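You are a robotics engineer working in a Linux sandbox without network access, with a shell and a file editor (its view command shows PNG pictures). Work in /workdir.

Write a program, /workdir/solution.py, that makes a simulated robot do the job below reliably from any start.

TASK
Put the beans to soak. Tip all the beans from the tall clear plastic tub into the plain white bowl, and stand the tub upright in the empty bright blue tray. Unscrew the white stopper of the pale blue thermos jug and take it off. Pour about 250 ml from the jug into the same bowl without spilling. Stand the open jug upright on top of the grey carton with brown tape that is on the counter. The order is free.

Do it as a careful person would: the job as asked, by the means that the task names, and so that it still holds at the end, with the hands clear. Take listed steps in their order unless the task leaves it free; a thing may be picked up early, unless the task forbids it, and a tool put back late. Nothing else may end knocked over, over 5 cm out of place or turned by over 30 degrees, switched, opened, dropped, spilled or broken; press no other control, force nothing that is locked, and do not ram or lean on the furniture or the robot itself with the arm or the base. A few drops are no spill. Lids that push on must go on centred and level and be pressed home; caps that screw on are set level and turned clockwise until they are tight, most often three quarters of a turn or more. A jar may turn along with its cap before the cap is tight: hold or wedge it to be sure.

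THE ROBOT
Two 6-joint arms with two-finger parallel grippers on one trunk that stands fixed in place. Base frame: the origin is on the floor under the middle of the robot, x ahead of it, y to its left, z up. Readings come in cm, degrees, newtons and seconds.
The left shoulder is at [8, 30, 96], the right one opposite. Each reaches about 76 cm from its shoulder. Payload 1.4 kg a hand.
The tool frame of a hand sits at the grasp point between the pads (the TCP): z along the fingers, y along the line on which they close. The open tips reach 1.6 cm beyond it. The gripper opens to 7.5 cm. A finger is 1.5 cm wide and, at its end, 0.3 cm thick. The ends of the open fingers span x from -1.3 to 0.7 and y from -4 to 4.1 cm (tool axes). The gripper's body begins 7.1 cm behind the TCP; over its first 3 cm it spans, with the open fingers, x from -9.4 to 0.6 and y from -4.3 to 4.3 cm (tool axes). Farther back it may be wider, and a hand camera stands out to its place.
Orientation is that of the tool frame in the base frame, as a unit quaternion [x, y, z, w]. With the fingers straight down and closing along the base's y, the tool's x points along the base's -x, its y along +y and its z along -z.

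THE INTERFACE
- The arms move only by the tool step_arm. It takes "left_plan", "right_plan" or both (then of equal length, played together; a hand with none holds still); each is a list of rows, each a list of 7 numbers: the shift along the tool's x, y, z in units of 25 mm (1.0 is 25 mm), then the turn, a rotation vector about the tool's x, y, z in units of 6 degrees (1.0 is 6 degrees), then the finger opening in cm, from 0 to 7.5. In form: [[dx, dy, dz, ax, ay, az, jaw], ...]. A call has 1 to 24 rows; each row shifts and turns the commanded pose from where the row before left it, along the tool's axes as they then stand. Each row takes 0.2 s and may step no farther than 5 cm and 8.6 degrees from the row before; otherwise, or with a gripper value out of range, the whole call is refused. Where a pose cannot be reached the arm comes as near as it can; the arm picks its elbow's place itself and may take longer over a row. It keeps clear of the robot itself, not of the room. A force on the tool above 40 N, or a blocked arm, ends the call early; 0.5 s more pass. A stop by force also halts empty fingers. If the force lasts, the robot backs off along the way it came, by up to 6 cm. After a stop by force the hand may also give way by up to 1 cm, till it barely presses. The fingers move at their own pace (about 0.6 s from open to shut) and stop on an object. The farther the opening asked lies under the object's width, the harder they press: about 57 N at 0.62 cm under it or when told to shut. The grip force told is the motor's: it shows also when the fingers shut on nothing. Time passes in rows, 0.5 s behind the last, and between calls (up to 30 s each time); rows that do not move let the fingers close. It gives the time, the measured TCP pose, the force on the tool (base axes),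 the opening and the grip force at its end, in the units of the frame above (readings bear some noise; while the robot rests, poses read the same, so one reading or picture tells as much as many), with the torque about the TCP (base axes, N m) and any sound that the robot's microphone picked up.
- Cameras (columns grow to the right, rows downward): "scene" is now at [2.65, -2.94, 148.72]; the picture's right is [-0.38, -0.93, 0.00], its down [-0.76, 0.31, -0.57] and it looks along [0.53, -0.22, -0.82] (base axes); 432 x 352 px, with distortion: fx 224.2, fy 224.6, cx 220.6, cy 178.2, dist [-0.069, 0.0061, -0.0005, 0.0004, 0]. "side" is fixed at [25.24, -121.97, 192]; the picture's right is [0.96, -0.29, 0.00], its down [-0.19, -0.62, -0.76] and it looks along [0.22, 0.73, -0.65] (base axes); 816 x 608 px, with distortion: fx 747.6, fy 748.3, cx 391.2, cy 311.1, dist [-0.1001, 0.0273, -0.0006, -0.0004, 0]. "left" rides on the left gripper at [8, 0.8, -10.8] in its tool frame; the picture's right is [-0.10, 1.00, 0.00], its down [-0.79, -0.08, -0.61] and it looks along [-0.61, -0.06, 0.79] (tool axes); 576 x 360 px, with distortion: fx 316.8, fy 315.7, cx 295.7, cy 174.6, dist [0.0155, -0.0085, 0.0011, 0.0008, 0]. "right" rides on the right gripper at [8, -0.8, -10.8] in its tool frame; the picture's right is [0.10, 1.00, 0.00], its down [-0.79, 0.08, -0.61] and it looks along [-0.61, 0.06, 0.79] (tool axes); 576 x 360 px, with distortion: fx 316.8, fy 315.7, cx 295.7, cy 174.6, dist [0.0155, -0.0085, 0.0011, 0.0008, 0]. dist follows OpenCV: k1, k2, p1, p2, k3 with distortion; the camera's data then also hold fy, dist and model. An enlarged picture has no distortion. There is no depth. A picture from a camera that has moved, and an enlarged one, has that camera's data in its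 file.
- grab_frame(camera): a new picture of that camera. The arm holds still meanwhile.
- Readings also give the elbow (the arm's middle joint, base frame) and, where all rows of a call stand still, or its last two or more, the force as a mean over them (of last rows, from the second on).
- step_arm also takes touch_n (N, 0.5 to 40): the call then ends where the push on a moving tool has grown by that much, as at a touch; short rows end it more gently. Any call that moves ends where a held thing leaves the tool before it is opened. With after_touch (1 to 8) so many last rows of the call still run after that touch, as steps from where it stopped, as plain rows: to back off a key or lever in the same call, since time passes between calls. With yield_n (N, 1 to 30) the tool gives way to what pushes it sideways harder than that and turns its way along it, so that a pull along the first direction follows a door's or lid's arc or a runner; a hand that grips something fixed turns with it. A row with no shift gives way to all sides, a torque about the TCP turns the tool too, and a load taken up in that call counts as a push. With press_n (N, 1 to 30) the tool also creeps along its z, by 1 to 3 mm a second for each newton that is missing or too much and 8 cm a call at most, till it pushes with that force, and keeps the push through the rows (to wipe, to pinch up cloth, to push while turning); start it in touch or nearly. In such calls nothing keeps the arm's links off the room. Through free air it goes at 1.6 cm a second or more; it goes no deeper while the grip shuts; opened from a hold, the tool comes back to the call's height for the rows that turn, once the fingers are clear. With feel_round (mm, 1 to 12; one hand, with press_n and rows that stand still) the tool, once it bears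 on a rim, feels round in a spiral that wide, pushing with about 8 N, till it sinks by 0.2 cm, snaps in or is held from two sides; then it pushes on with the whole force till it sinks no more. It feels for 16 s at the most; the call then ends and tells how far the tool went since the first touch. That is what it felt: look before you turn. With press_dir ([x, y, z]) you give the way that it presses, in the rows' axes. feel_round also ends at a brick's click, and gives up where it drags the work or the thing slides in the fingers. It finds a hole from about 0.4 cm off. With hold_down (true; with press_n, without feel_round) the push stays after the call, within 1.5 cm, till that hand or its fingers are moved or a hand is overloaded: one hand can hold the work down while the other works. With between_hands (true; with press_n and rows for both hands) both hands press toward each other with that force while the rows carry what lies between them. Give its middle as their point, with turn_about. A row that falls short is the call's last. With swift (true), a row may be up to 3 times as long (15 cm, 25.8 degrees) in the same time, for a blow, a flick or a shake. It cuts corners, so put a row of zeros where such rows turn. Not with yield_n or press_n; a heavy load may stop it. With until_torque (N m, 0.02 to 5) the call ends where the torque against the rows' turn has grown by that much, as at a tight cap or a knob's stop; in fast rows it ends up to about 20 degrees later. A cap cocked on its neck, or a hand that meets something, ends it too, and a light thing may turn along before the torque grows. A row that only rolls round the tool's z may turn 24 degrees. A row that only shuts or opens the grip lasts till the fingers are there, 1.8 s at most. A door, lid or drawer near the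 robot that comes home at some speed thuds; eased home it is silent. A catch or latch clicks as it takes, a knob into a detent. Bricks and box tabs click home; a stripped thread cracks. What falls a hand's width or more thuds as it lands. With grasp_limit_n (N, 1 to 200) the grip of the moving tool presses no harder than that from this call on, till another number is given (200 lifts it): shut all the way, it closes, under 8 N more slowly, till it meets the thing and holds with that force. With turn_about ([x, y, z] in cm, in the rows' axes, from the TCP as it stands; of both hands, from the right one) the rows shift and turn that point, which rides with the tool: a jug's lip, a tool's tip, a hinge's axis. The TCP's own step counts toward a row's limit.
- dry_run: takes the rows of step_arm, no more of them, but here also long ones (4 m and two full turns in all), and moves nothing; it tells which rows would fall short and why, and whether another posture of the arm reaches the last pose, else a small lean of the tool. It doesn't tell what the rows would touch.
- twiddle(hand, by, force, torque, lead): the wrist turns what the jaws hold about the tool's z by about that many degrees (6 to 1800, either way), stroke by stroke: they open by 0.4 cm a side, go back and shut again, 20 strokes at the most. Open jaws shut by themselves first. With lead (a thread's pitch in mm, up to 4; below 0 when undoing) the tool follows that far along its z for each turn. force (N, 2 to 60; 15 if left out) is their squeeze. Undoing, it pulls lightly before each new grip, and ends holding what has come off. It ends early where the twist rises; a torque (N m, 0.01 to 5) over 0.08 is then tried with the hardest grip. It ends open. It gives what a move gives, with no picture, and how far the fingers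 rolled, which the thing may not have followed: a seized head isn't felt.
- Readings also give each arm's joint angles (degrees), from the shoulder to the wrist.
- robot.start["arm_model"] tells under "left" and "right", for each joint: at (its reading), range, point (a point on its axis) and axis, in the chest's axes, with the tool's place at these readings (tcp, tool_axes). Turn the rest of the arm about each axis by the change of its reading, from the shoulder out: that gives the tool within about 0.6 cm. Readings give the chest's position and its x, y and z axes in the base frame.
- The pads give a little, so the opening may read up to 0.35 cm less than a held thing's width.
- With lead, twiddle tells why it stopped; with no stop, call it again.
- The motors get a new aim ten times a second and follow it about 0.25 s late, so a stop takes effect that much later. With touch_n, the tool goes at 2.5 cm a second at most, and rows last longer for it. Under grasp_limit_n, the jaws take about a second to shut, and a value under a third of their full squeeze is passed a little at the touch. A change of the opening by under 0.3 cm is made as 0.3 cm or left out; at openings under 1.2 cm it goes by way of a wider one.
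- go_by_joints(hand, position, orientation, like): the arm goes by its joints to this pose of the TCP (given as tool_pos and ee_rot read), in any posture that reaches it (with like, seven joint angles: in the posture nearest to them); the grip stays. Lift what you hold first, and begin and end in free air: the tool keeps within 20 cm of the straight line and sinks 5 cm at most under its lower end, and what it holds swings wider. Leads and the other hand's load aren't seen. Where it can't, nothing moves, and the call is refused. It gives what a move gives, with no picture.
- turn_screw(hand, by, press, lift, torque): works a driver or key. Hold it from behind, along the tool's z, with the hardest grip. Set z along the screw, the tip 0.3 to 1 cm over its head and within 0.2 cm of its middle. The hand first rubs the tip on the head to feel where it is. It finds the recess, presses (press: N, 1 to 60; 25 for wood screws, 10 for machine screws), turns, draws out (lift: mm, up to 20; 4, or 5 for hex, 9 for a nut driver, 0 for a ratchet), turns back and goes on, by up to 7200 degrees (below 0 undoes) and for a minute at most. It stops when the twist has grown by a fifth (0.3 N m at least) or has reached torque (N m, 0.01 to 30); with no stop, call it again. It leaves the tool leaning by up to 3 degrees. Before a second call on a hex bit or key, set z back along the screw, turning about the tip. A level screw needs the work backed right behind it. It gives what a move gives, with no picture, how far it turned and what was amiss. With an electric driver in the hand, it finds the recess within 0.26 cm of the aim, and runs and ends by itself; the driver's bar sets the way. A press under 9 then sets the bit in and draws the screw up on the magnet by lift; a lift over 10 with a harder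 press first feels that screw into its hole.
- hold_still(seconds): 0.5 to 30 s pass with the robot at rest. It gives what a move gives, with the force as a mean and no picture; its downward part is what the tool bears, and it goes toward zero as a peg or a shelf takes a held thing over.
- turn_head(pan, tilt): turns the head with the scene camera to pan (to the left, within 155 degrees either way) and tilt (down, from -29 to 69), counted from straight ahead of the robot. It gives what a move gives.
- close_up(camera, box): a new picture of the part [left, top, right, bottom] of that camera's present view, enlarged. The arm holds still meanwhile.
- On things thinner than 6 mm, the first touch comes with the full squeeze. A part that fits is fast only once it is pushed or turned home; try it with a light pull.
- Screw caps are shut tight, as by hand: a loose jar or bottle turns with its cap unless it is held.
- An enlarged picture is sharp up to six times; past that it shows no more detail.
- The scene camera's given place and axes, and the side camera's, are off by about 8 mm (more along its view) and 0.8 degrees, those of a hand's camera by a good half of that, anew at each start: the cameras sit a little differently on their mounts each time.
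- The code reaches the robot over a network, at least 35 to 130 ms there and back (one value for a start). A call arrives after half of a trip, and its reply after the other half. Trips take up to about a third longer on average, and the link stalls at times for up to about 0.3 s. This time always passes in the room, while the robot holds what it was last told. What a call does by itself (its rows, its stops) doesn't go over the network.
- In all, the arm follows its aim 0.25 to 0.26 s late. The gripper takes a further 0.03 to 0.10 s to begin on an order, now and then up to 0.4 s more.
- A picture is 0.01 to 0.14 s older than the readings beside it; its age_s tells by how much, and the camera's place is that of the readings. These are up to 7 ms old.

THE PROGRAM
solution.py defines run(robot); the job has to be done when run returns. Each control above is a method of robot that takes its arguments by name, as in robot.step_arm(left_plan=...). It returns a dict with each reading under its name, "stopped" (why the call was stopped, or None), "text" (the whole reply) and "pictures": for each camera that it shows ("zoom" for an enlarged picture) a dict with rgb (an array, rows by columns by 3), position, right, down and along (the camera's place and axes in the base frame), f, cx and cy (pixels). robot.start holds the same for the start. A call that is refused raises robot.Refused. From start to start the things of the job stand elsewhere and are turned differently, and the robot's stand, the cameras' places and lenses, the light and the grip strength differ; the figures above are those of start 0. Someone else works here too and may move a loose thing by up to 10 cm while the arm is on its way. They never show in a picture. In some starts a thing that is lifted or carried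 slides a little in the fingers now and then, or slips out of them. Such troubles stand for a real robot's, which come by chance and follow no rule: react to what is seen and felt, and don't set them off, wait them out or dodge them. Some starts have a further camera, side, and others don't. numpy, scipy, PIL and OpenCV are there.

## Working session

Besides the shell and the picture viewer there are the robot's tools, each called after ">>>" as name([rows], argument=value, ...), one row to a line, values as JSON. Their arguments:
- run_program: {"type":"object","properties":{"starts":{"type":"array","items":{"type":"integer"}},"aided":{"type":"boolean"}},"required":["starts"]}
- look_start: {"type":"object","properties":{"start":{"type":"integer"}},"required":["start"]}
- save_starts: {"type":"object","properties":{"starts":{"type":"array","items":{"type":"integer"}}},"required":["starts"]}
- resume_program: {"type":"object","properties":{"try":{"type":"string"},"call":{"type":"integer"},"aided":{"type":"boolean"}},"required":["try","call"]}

Start 0 reads:
t: 0.0
left_tool_pos: [39.54, 30.37, 88.86]
left_ee_rot: [0.0, 1.0, 0.004, -0.002]
left_wrist_force: [-0.9, 0.6, 0.3]
left_wrist_torque: [-0.02, 0.01, -0.02]
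left_opening: 7.5
left_finger_force: 0.1
left_joint angles: [-0.3, 26.4, 0.0, 93.0, 60.9, 90.5, -0.3]
left_elbow: [19.72, 30.09, 119.6]
right_tool_pos: [24.32, -60.34, 88.63]
right_ee_rot: [0.002, 1.0, -0.003, -0.002]
right_wrist_force: [0.5, -0.2, -1.7]
right_wrist_torque: [-0.03, -0.01, 0.0]
right_opening: 7.5
right_finger_force: 0.1
right_joint angles: [-53.1, 26.2, 0.0, 93.8, 59.9, 90.3, -52.8]
right_elbow: [14.2, -40.91, 119.68]
chest position: [0.0, -0.03, 96.01]
chest axes: [[1.0, 0.0, 0.0], [0.0, 1.0, 0.0], [0.0, 0.0, 1.0]]
head pan, tilt: [-22.0, 54.9]
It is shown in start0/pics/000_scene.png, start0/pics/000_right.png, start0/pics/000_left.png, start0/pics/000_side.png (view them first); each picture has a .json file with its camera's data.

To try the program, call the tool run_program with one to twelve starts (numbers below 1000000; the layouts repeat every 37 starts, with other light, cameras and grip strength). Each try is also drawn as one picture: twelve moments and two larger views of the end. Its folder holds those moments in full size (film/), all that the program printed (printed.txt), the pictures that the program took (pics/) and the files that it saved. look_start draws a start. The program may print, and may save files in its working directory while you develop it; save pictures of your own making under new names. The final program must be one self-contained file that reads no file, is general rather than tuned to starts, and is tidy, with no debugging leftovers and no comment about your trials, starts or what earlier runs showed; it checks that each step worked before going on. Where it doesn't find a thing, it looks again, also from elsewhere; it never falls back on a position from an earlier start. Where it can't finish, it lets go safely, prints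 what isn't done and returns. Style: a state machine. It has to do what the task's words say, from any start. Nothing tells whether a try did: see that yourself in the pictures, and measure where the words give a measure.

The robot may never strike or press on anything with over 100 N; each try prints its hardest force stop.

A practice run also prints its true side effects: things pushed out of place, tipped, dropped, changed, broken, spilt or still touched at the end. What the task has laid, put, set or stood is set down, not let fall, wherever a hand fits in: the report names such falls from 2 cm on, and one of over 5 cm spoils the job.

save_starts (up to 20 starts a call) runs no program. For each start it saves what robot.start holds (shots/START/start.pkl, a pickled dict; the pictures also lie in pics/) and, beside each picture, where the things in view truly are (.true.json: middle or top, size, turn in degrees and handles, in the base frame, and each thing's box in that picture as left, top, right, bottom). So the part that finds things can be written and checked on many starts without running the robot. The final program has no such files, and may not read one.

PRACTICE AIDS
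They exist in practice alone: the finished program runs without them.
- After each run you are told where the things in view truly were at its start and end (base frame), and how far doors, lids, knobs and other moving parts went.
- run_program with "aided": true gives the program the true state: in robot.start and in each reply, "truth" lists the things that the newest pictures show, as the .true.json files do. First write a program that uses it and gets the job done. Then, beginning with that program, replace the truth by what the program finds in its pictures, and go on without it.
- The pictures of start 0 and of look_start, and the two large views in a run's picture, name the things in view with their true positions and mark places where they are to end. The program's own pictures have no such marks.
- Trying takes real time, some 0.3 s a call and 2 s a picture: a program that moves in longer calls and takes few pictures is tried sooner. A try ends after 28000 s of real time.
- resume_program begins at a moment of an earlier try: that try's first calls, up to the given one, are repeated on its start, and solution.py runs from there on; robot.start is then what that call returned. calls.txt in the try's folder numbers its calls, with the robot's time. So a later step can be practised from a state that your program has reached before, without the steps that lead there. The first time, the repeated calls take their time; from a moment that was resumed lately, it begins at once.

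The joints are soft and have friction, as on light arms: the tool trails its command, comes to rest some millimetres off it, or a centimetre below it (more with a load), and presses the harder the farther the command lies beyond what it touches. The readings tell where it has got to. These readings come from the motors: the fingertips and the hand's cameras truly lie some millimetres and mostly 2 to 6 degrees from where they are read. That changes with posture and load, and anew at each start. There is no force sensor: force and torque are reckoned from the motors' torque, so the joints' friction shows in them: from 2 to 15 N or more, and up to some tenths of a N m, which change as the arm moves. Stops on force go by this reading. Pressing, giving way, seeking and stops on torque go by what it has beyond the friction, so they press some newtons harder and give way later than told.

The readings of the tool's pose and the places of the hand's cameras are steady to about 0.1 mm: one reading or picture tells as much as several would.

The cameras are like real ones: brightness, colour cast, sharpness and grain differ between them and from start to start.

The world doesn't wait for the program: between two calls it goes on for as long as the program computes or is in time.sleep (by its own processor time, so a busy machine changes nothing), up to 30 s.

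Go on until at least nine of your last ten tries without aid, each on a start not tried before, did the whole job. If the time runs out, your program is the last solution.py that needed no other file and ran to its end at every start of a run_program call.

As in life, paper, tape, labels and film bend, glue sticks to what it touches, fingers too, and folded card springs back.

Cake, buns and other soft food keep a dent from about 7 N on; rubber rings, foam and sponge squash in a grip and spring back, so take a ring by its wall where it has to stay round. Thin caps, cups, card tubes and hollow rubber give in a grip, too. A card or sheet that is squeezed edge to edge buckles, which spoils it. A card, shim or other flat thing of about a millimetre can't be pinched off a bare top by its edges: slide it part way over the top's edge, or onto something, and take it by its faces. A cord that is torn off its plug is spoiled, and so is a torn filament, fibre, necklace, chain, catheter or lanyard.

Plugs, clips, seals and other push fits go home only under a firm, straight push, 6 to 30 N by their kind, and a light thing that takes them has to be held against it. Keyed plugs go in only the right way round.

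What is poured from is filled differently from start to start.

```bash
cd /workdir; ls -laR . | head -50; nproc; free -g; python3 -c "import cv2, numpy, scipy; print(cv2.__version__, numpy.__version__, scipy.__version__)"; pip list 2>/dev/null
```

```text
.:
total 16
drwxr-xr-x  4 agent agent 4096 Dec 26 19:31 .
drwxr-xr-x 22 root  root  4096 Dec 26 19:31 ..
drwxr-xr-x  2 agent agent 4096 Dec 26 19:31 pics
drwxr-xr-x  3 agent agent 4096 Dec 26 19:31 start0

./pics:
total 8
drwxr-xr-x 2 agent agent 4096 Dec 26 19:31 .
drwxr-xr-x 4 agent agent 4096 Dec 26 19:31 ..

./start0:
total 12
drwxr-xr-x 3 agent agent 4096 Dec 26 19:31 .
drwxr-xr-x 4 agent agent 4096 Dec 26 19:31 ..
drwxr-xr-x 2 agent agent 4096 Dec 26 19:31 pics

./start0/pics:
total 1492
drwxr-xr-x 2 agent agent   4096 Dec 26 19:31 .
drwxr-xr-x 3 agent agent   4096 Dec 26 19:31 ..
-rw-r--r-- 1 agent agent    272 Jan  1  1970 000_left.json
-rw-r--r-- 1 agent agent 287281 Jan  1  1970 000_left.png
-rw-r--r-- 1 agent agent    274 Jan  1  1970 000_right.json
-rw-r--r-- 1 agent agent 303309 Jan  1  1970 000_right.png
-rw-r--r-- 1 agent agent    271 Jan  1  1970 000_scene.json
-rw-r--r-- 1 agent agent 237423 Jan  1  1970 000_scene.png
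-rw-r--r-- 1 agent agent    277 Jan  1  1970 000_side.json
-rw-r--r-- 1 agent agent 665354 Jan  1  1970 000_side.png
2
               total        used        free      shared  buff/cache   available
Mem:               3           0           3           0           0           3
Swap:              0           0           0
4.12.0 2.3.5 1.16.1
```

View /workdir/start0/pics/000_scene.png

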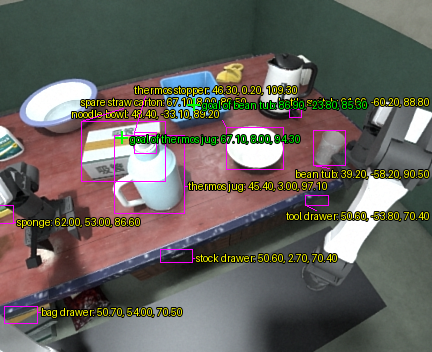

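View /workdir/start0/pics/000_side.png

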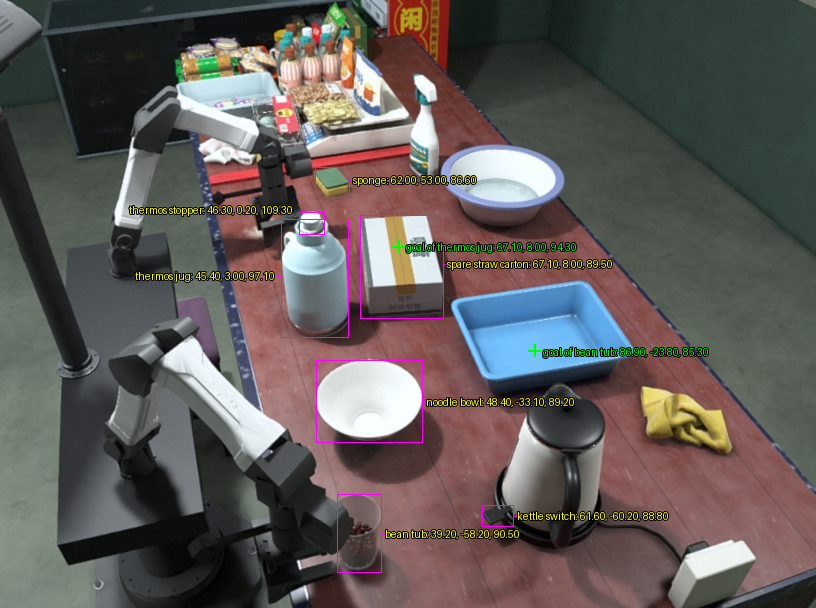

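View /workdir/start0/pics/000_left.png

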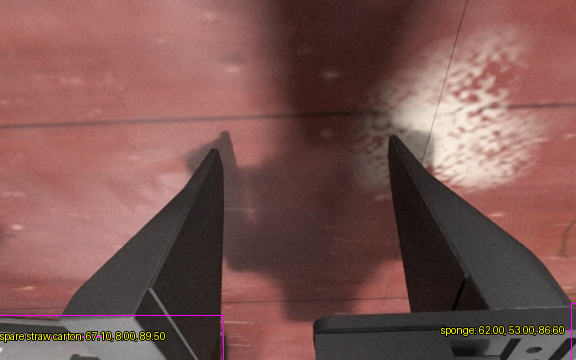

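View /workdir/start0/pics/000_right.png

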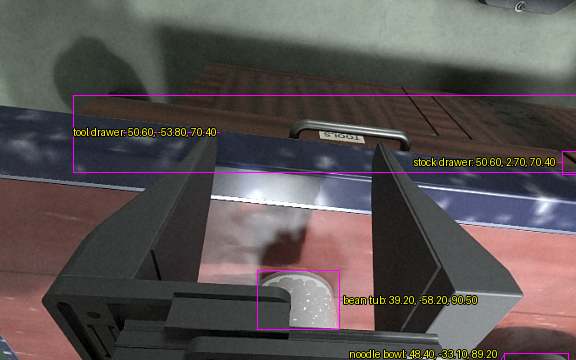

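>>> save_starts(starts=[0,1,2,3,4,5,6,7,8,9,10,11,12,13,14,15,16,17,18,19])

```text
shots/0: start.pkl, pics/000_scene.true.json, pics/000_right.true.json, pics/000_left.true.json, pics/000_side.true.json
shots/1: start.pkl, pics/000_scene.true.json, pics/000_right.true.json, pics/000_left.true.json, pics/000_side.true.json
shots/2: start.pkl, pics/000_scene.true.json, pics/000_right.true.json, pics/000_left.true.json, pics/000_side.true.json
shots/3: start.pkl, pics/000_scene.true.json, pics/000_right.true.json, pics/000_left.true.json, pics/000_side.true.json
shots/4: start.pkl, pics/000_scene.true.json, pics/000_right.true.json, pics/000_left.true.json, pics/000_side.true.json
shots/5: start.pkl, pics/000_scene.true.json, pics/000_right.true.json, pics/000_left.true.json, pics/000_side.true.json
shots/6: start.pkl, pics/000_scene.true.json, pics/000_right.true.json, pics/000_left.true.json, pics/000_side.true.json
shots/7: start.pkl, pics/000_scene.true.json, pics/000_right.true.json, pics/000_left.true.json, pics/000_side.true.json
shots/8: start.pkl, pics/000_scene.true.json, pics/000_right.true.json, pics/000_left.true.json, pics/000_side.true.json
shots/9: start.pkl, pics/000_scene.true.json, pics/000_right.true.json, pics/000_left.true.json, pics/000_side.true.json
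shots/10: start.pkl, pics/000_scene.true.json, pics/000_right.true.json, pics/000_left.true.json, pics/000_side.true.json
shots/11: start.pkl, pics/000_scene.true.json, pics/000_right.true.json, pics/000_left.true.json, pics/000_side.true.json
shots/12: start.pkl, pics/000_scene.true.json, pics/000_right.true.json, pics/000_left.true.json, pics/000_side.true.json
shots/13: start.pkl, pics/000_scene.true.json, pics/000_right.true.json, pics/000_left.true.json, pics/000_side.true.json
shots/14: start.pkl, pics/000_scene.true.json, pics/000_right.true.json, pics/000_left.true.json, pics/000_side.true.json
shots/15: start.pkl, pics/000_scene.true.json, pics/000_right.true.json, pics/000_left.true.json, pics/000_side.true.json
shots/16: start.pkl, pics/000_scene.true.json, pics/000_right.true.json, pics/000_left.true.json, pics/000_side.true.json
shots/17: start.pkl, pics/000_scene.true.json, pics/000_right.true.json, pics/000_left.true.json, pics/000_side.true.json
shots/18: start.pkl, pics/000_scene.true.json, pics/000_right.true.json, pics/000_left.true.json, pics/000_side.true.json
shots/19: start.pkl, pics/000_scene.true.json, pics/000_right.true.json, pics/000_left.true.json, pics/000_side.true.json
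```

```bash
cd /workdir; cat start0/pics/*.json; ls -R shots | head -40
```

```text
{"position": [31.69, 31.03, 99.63], "right": [0.0964, 0.9953, 0.0085], "down": [0.7896, -0.0816, 0.6081], "along": [0.606, -0.052, -0.7938], "f": 316.8, "cx": 295.7, "cy": 174.6, "fy": 315.7, "dist": [0.0155, -0.0085, 0.0011, 0.0008, 0], "model": "radial", "age_s": 0.027}{"position": [16.34, -61.08, 99.45], "right": [-0.0946, 0.9955, -0.0042], "down": [0.7891, 0.0775, 0.6094], "along": [0.607, 0.0544, -0.7929], "f": 316.8, "cx": 295.7, "cy": 174.6, "fy": 315.7, "dist": [0.0155, -0.0085, 0.0011, 0.0008, 0], "model": "radial", "age_s": 0.041}{"position": [2.65, -2.94, 148.72], "right": [-0.375, -0.927, 0.0], "down": [-0.7585, 0.3068, -0.5749], "along": [0.533, -0.2156, -0.8182], "f": 224.2, "cx": 220.6, "cy": 178.2, "fy": 224.6, "dist": [-0.069, 0.0061, -0.0005, 0.0004, 0], "model": "radial", "age_s": 0.021}{"position": [25.24, -121.97, 192.0], "right": [0.9557, -0.2945, 0.0], "down": [-0.1916, -0.6219, -0.7593], "along": [0.2236, 0.7256, -0.6507], "f": 747.6, "cx": 391.2, "cy": 311.1, "fy": 748.3, "dist": [-0.1001, 0.0273, -0.0006, -0.0004, 0], "model": "radial", "age_s": 0.022}shots:
0
1
10
11
12
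13
14
15
16
17
18
19
2
3
4
5
6
7
8
9

shots/0:
pics
start.pkl

shots/0/pics:
000_left.json
000_left.png
000_left.true.json
000_right.json
000_right.png
000_right.true.json
000_scene.json
000_scene.png
000_scene.true.json
000_side.json
000_side.png
000_side.true.json
```

>>> save_starts(starts=[20,21,22,23,24,25,26,27,28,29,30,31,32,33,34,35,36,37,38,39])

```text
shots/20: start.pkl, pics/000_scene.true.json, pics/000_right.true.json, pics/000_left.true.json, pics/000_side.true.json
shots/21: start.pkl, pics/000_scene.true.json, pics/000_right.true.json, pics/000_left.true.json, pics/000_side.true.json
shots/22: start.pkl, pics/000_scene.true.json, pics/000_right.true.json, pics/000_left.true.json, pics/000_side.true.json
shots/23: start.pkl, pics/000_scene.true.json, pics/000_right.true.json, pics/000_left.true.json, pics/000_side.true.json
shots/24: start.pkl, pics/000_scene.true.json, pics/000_right.true.json, pics/000_left.true.json, pics/000_side.true.json
shots/25: start.pkl, pics/000_scene.true.json, pics/000_right.true.json, pics/000_left.true.json, pics/000_side.true.json
shots/26: start.pkl, pics/000_scene.true.json, pics/000_right.true.json, pics/000_left.true.json, pics/000_side.true.json
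shots/27: start.pkl, pics/000_scene.true.json, pics/000_right.true.json, pics/000_left.true.json, pics/000_side.true.json
shots/28: start.pkl, pics/000_scene.true.json, pics/000_right.true.json, pics/000_left.true.json, pics/000_side.true.json
shots/29: start.pkl, pics/000_scene.true.json, pics/000_right.true.json, pics/000_left.true.json, pics/000_side.true.json
shots/30: start.pkl, pics/000_scene.true.json, pics/000_right.true.json, pics/000_left.true.json, pics/000_side.true.json
shots/31: start.pkl, pics/000_scene.true.json, pics/000_right.true.json, pics/000_left.true.json, pics/000_side.true.json
shots/32: start.pkl, pics/000_scene.true.json, pics/000_right.true.json, pics/000_left.true.json, pics/000_side.true.json
shots/33: start.pkl, pics/000_scene.true.json, pics/000_right.true.json, pics/000_left.true.json, pics/000_side.true.json
shots/34: start.pkl, pics/000_scene.true.json, pics/000_right.true.json, pics/000_left.true.json, pics/000_side.true.json
shots/35: start.pkl, pics/000_scene.true.json, pics/000_right.true.json, pics/000_left.true.json, pics/000_side.true.json
shots/36: start.pkl, pics/000_scene.true.json, pics/000_right.true.json, pics/000_left.true.json, pics/000_side.true.json
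shots/37: start.pkl, pics/000_scene.true.json, pics/000_right.true.json, pics/000_left.true.json, pics/000_side.true.json
shots/38: start.pkl, pics/000_scene.true.json, pics/000_right.true.json, pics/000_left.true.json, pics/000_side.true.json
shots/39: start.pkl, pics/000_scene.true.json, pics/000_right.true.json, pics/000_left.true.json, pics/000_side.true.json
```

```bash
cd /workdir; cat shots/0/pics/000_side.true.json; echo; cat shots/0/pics/000_scene.true.json; echo; python3 -c "
import pickle
s=pickle.load(open('shots/0/start.pkl','rb'))
for k,v in s.items():
    if k=='pictures':
        for c,p in v.items(): print(c,{a:(b if a!='rgb' else b.shape) for a,b in p.items()})
    else: print(k,':',v)
"
```

```text
{"time_s": 0.0, "things": [{"name": "bean tub", "centre": [39.2, -58.2, 90.5], "size": [7.6, 7.4, 11.0], "yaw": 23.0, "tilt": 0, "foot_top_z": [85.0, 96.0], "box": [337, 494, 381, 572]}, {"name": "noodle bowl", "centre": [48.4, -33.1, 89.2], "size": [19.0, 18.7, 8.5], "yaw": -16.0, "tilt": 0, "foot_top_z": [85.0, 93.5], "box": [316, 360, 422, 442]}, {"name": "blue tray", "top": [86.9, -23.8, 85.3], "size": [17.9, 25.0], "yaw": 86.0}, {"name": "thermos jug", "centre": [45.4, 3.0, 97.1], "size": [19.0, 13.0, 24.2], "yaw": 108.0, "tilt": 0, "foot_top_z": [85.0, 109.2], "handles": [[42.9, 11.0, 96.8]], "box": [281, 219, 348, 337]}, {"name": "spare straw carton", "centre": [67.1, 8.0, 89.5], "size": [26.0, 16.0, 9.0], "yaw": -101.0, "tilt": 0, "foot_top_z": [85.0, 94.0], "box": [360, 215, 443, 318]}, {"name": "bag drawer", "centre": [50.7, 54.0, 70.5], "handles": [[30.0, 54.0, 73.0]], "moves": "slides", "axis": [-1.0, 0.0, 0.0], "now": 0.0, "shut_open": [0.0, 33.0]}, {"name": "sponge", "centre": [62.0, 53.0, 86.6], "corners": [[65.6, 49.0, 85.3], [64.3, 57.9, 85.3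], [58.4, 57.0, 86.7], [59.7, 48.1, 87.9]], "top_z": 88.2, "box": [315, 167, 349, 197]}, {"name": "tool drawer", "centre": [50.6, -53.8, 70.4], "handles": [[30.0, -53.7, 73.0]], "moves": "slides", "axis": [-1.0, 0.0, 0.0], "now": 0.0, "shut_open": [0.0, 33.0]}, {"name": "stock drawer", "centre": [50.6, 2.7, 70.4], "handles": [[30.0, 2.8, 73.0]], "moves": "slides", "axis": [-1.0, 0.0, 0.0], "now": 0.0, "shut_open": [0.0, 33.0]}, {"name": "thermos stopper", "centre": [46.3, 0.2, 109.3], "size": [4.9, 4.9, 4.6], "yaw": 108.0, "tilt": 0, "foot_top_z": [107.0, 111.6], "box": [299, 212, 324, 234]}, {"name": "kettle switch", "centre": [61.6, -60.2, 88.8], "handles": [[61.1, -60.3, 89.2]], "moves": "turns", "axis": [0.17, -0.99, 0.0], "pivot": [65.5, -59.5, 88.8], "now": 0.0, "shut_open": [0.0, 14.0], "box": [482, 505, 513, 526]}]}
{"time_s": 0.0, "things": [{"name": "bean tub", "centre": [39.2, -58.2, 90.5], "size": [7.6, 7.4, 11.0], "yaw": 23.0, "tilt": 0, "foot_top_z": [85.0, 96.0], "box": [313, 130, 345, 165]}, {"name": "noodle bowl", "centre": [48.4, -33.1, 89.2], "size": [19.0, 18.7, 8.5], "yaw": -16.0, "tilt": 0, "foot_top_z": [85.0, 93.5], "box": [226, 127, 283, 169]}, {"name": "blue tray", "top": [86.9, -23.8, 85.3], "size": [17.9, 25.0], "yaw": 86.0}, {"name": "thermos jug", "centre": [45.4, 3.0, 97.1], "size": [19.0, 13.0, 24.2], "yaw": 108.0, "tilt": 0, "foot_top_z": [85.0, 109.2], "handles": [[42.9, 11.0, 96.8]], "box": [114, 135, 184, 213]}, {"name": "spare straw carton", "centre": [67.1, 8.0, 89.5], "size": [26.0, 16.0, 9.0], "yaw": -101.0, "tilt": 0, "foot_top_z": [85.0, 94.0], "box": [81, 121, 165, 181]}, {"name": "bag drawer", "centre": [50.7, 54.0, 70.5], "handles": [[30.0, 54.0, 73.0]], "moves": "slides", "axis": [-1.0, 0.0, 0.0], "now": 0.0, "shut_open": [0.0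, 33.0], "box": [4, 306, 37, 323]}, {"name": "sponge", "centre": [62.0, 53.0, 86.6], "corners": [[65.6, 49.0, 85.3], [64.3, 57.9, 85.3], [58.4, 57.0, 86.7], [59.7, 48.1, 87.9]], "top_z": 88.2, "box": [-11, 205, 13, 223]}, {"name": "tool drawer", "centre": [50.6, -53.8, 70.4], "handles": [[30.0, -53.7, 73.0]], "moves": "slides", "axis": [-1.0, 0.0, 0.0], "now": 0.0, "shut_open": [0.0, 33.0], "box": [305, 195, 328, 205]}, {"name": "stock drawer", "centre": [50.6, 2.7, 70.4], "handles": [[30.0, 2.8, 73.0]], "moves": "slides", "axis": [-1.0, 0.0, 0.0], "now": 0.0, "shut_open": [0.0, 33.0], "box": [160, 249, 192, 262]}, {"name": "thermos stopper", "centre": [46.3, 0.2, 109.3], "size": [4.9, 4.9, 4.6], "yaw": 108.0, "tilt": 0, "foot_top_z": [107.0, 111.6], "box": [134, 132, 156, 153]}, {"name": "kettle switch", "centre": [61.6, -60.2, 88.8], "handles": [[61.1, -60.3, 89.2]], "moves": "turns", "axis": [0.17, -0.99, 0.0], "pivot": [65.5, -59.5, 88.8], "now": 0.0, "shut_open": [0.0, 14.0], "box": [289, 109, 301, 117]}]}
stopped : None
text : t: 0.0
left_tool_pos: [39.54, 30.37, 88.86]
left_ee_rot: [0.0, 1.0, 0.004, -0.002]
left_wrist_force: [-0.9, 0.6, 0.3]
left_wrist_torque: [-0.02, 0.01, -0.02]
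left_opening: 7.5
left_finger_force: 0.1
left_joint angles: [-0.3, 26.4, 0.0, 93.0, 60.9, 90.5, -0.3]
left_elbow: [19.72, 30.09, 119.6]
right_tool_pos: [24.32, -60.34, 88.63]
right_ee_rot: [0.002, 1.0, -0.003, -0.002]
right_wrist_force: [0.5, -0.2, -1.7]
right_wrist_torque: [-0.03, -0.01, 0.0]
right_opening: 7.5
right_finger_force: 0.1
right_joint angles: [-53.1, 26.2, 0.0, 93.8, 59.9, 90.3, -52.8]
right_elbow: [14.2, -40.91, 119.68]
chest position: [0.0, -0.03, 96.01]
chest axes: [[1.0, 0.0, 0.0], [0.0, 1.0, 0.0], [0.0, 0.0, 1.0]]
head pan, tilt: [-22.0, 54.9]
t : 0.0
left_tool_pos : [39.54, 30.37, 88.86]
left_ee_rot : [0.0, 1.0, 0.004, -0.002]
left_wrist_force : [-0.9, 0.6, 0.3]
left_wrist_torque : [-0.02, 0.01, -0.02]
left_opening : 7.5
left_finger_force : 0.1
left_joint angles : [-0.3, 26.4, 0.0, 93.0, 60.9, 90.5, -0.3]
left_elbow : [19.72, 30.09, 119.6]
right_tool_pos : [24.32, -60.34, 88.63]
right_ee_rot : [0.002, 1.0, -0.003, -0.002]
right_wrist_force : [0.5, -0.2, -1.7]
right_wrist_torque : [-0.03, -0.01, 0.0]
right_opening : 7.5
right_finger_force : 0.1
right_joint angles : [-53.1, 26.2, 0.0, 93.8, 59.9, 90.3, -52.8]
right_elbow : [14.2, -40.91, 119.68]
chest position : [0.0, -0.03, 96.01]
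chest axes : [[1.0, 0.0, 0.0], [0.0, 1.0, 0.0], [0.0, 0.0, 1.0]]
head pan, tilt : [-22.0, 54.9]
scene {'position': array([  2.65,  -2.94, 148.72]), 'right': array([-0.375, -0.927,  0.   ]), 'down': array([-0.7585,  0.3068, -0.5749]), 'along': array([ 0.533 , -0.2156, -0.8182]), 'f': 224.2, 'cx': 220.6, 'cy': 178.2, 'fy': 224.6, 'dist': array([-0.069 ,  0.0061, -0.0005,  0.0004,  0.    ]), 'model': 'radial', 'age_s': 0.021, 'rgb': (352, 432, 3)}
right {'position': array([ 16.34, -61.08,  99.45]), 'right': array([-0.0946,  0.9955, -0.0042]), 'down': array([0.7891, 0.0775, 0.6094]), 'along': array([ 0.607 ,  0.0544, -0.7929]), 'f': 316.8, 'cx': 295.7, 'cy': 174.6, 'fy': 315.7, 'dist': array([ 0.0155, -0.0085,  0.0011,  0.0008,  0.    ]), 'model': 'radial', 'age_s': 0.041, 'rgb': (360, 576, 3)}
left {'position': array([31.69, 31.03, 99.63]), 'right': array([0.0964, 0.9953, 0.0085]), 'down': array([ 0.7896, -0.0816,  0.6081]), 'along': array([ 0.606 , -0.052 , -0.7938]), 'f': 316.8, 'cx': 295.7, 'cy': 174.6, 'fy': 315.7, 'dist': array([ 0.0155, -0.0085,  0.0011,  0.0008,  0.    ]), 'model': 'radial', 'age_s': 0.027, 'rgb': (360, 576, 3)}
side {'position': array([  25.24, -121.97,  192.  ]), 'right': array([ 0.9557, -0.2945,  0.    ]), 'down': array([-0.1916, -0.6219, -0.7593]), 'along': array([ 0.2236,  0.7256, -0.6507]), 'f': 747.6, 'cx': 391.2, 'cy': 311.1, 'fy': 748.3, 'dist': array([-0.1001,  0.0273, -0.0006, -0.0004,  0.    ]), 'model': 'radial', 'age_s': 0.022, 'rgb': (608, 816, 3)}
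arm_model : {'left': {'at': [-0.35, 26.4, 0.0, 92.98, 60.86, 90.47, -0.33], 'range': [[-148.0, 173.0], [-88.0, 118.0], [0.0, 0.0], [2.0, 175.0], [-88.0, 88.0], [2.0, 178.0], [-118.0, 118.0]], 'point': [[6.0, 30.0, -4.09], [8.0, 30.01, 0.0], [8.0, 30.01, 0.0], [19.74, 30.08, 23.65], [44.03, 30.23, 16.86], [47.95, 30.26, 9.44], [43.98, 30.26, 5.93]], 'axis': [[0.0, 0.0, -1.0], [-0.0061, 1.0, 0.0], [0.0, 0.0, 0.0], [-0.0061, 1.0, 0.0], [-0.0061, 1.0, 0.0], [1.0, 0.0061, -0.0042], [0.0042, -0.0081, 1.0]], 'slides': [False, False, False, False, False, False, False], 'tcp': [39.53, 30.36, -7.15], 'tool_axes': [[-1.0, -0.0003, 0.0042], [-0.0003, 1.0, 0.0081], [-0.0042, 0.0081, -1.0]]}, 'right': {'at': [-53.06, 26.18, 0.0, 93.77, 59.92, 90.33, -52.84], 'range': [[-148.0, 173.0], [-88.0, 118.0], [0.0, 0.0], [2.0, 175.0], [-88.0, 88.0], [2.0, 178.0], [-118.0, 118.0]], 'point': [[6.0, -30.0, -4.09], [7.2, -31.6, 0.0], [7.2, -31.6, 0.0], [14.21, -40.91, 23.69], [28.76, -60.27, 16.66], [31.15, -63.44, 9.27], [28.76, -60.3, 5.73]], 'axis': [[0.0, 0.0, 1.0], [0.7992, 0.601, 0.0], [0.0, 0.0, 0.0], [0.7992, 0.601, 0.0], [0.7992, 0.601, 0.0], [-0.601, 0.7992, -0.0022], [-0.0032, -0.0052, -1.0]], 'slides': [False, False, False, False, False, False, False], 'tcp': [24.32, -60.35, -7.36], 'tool_axes': [[-1.0, 0.0037, 0.0032], [0.0037, 1.0, -0.0052], [-0.0032, -0.0052, -1.0]]}}
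```

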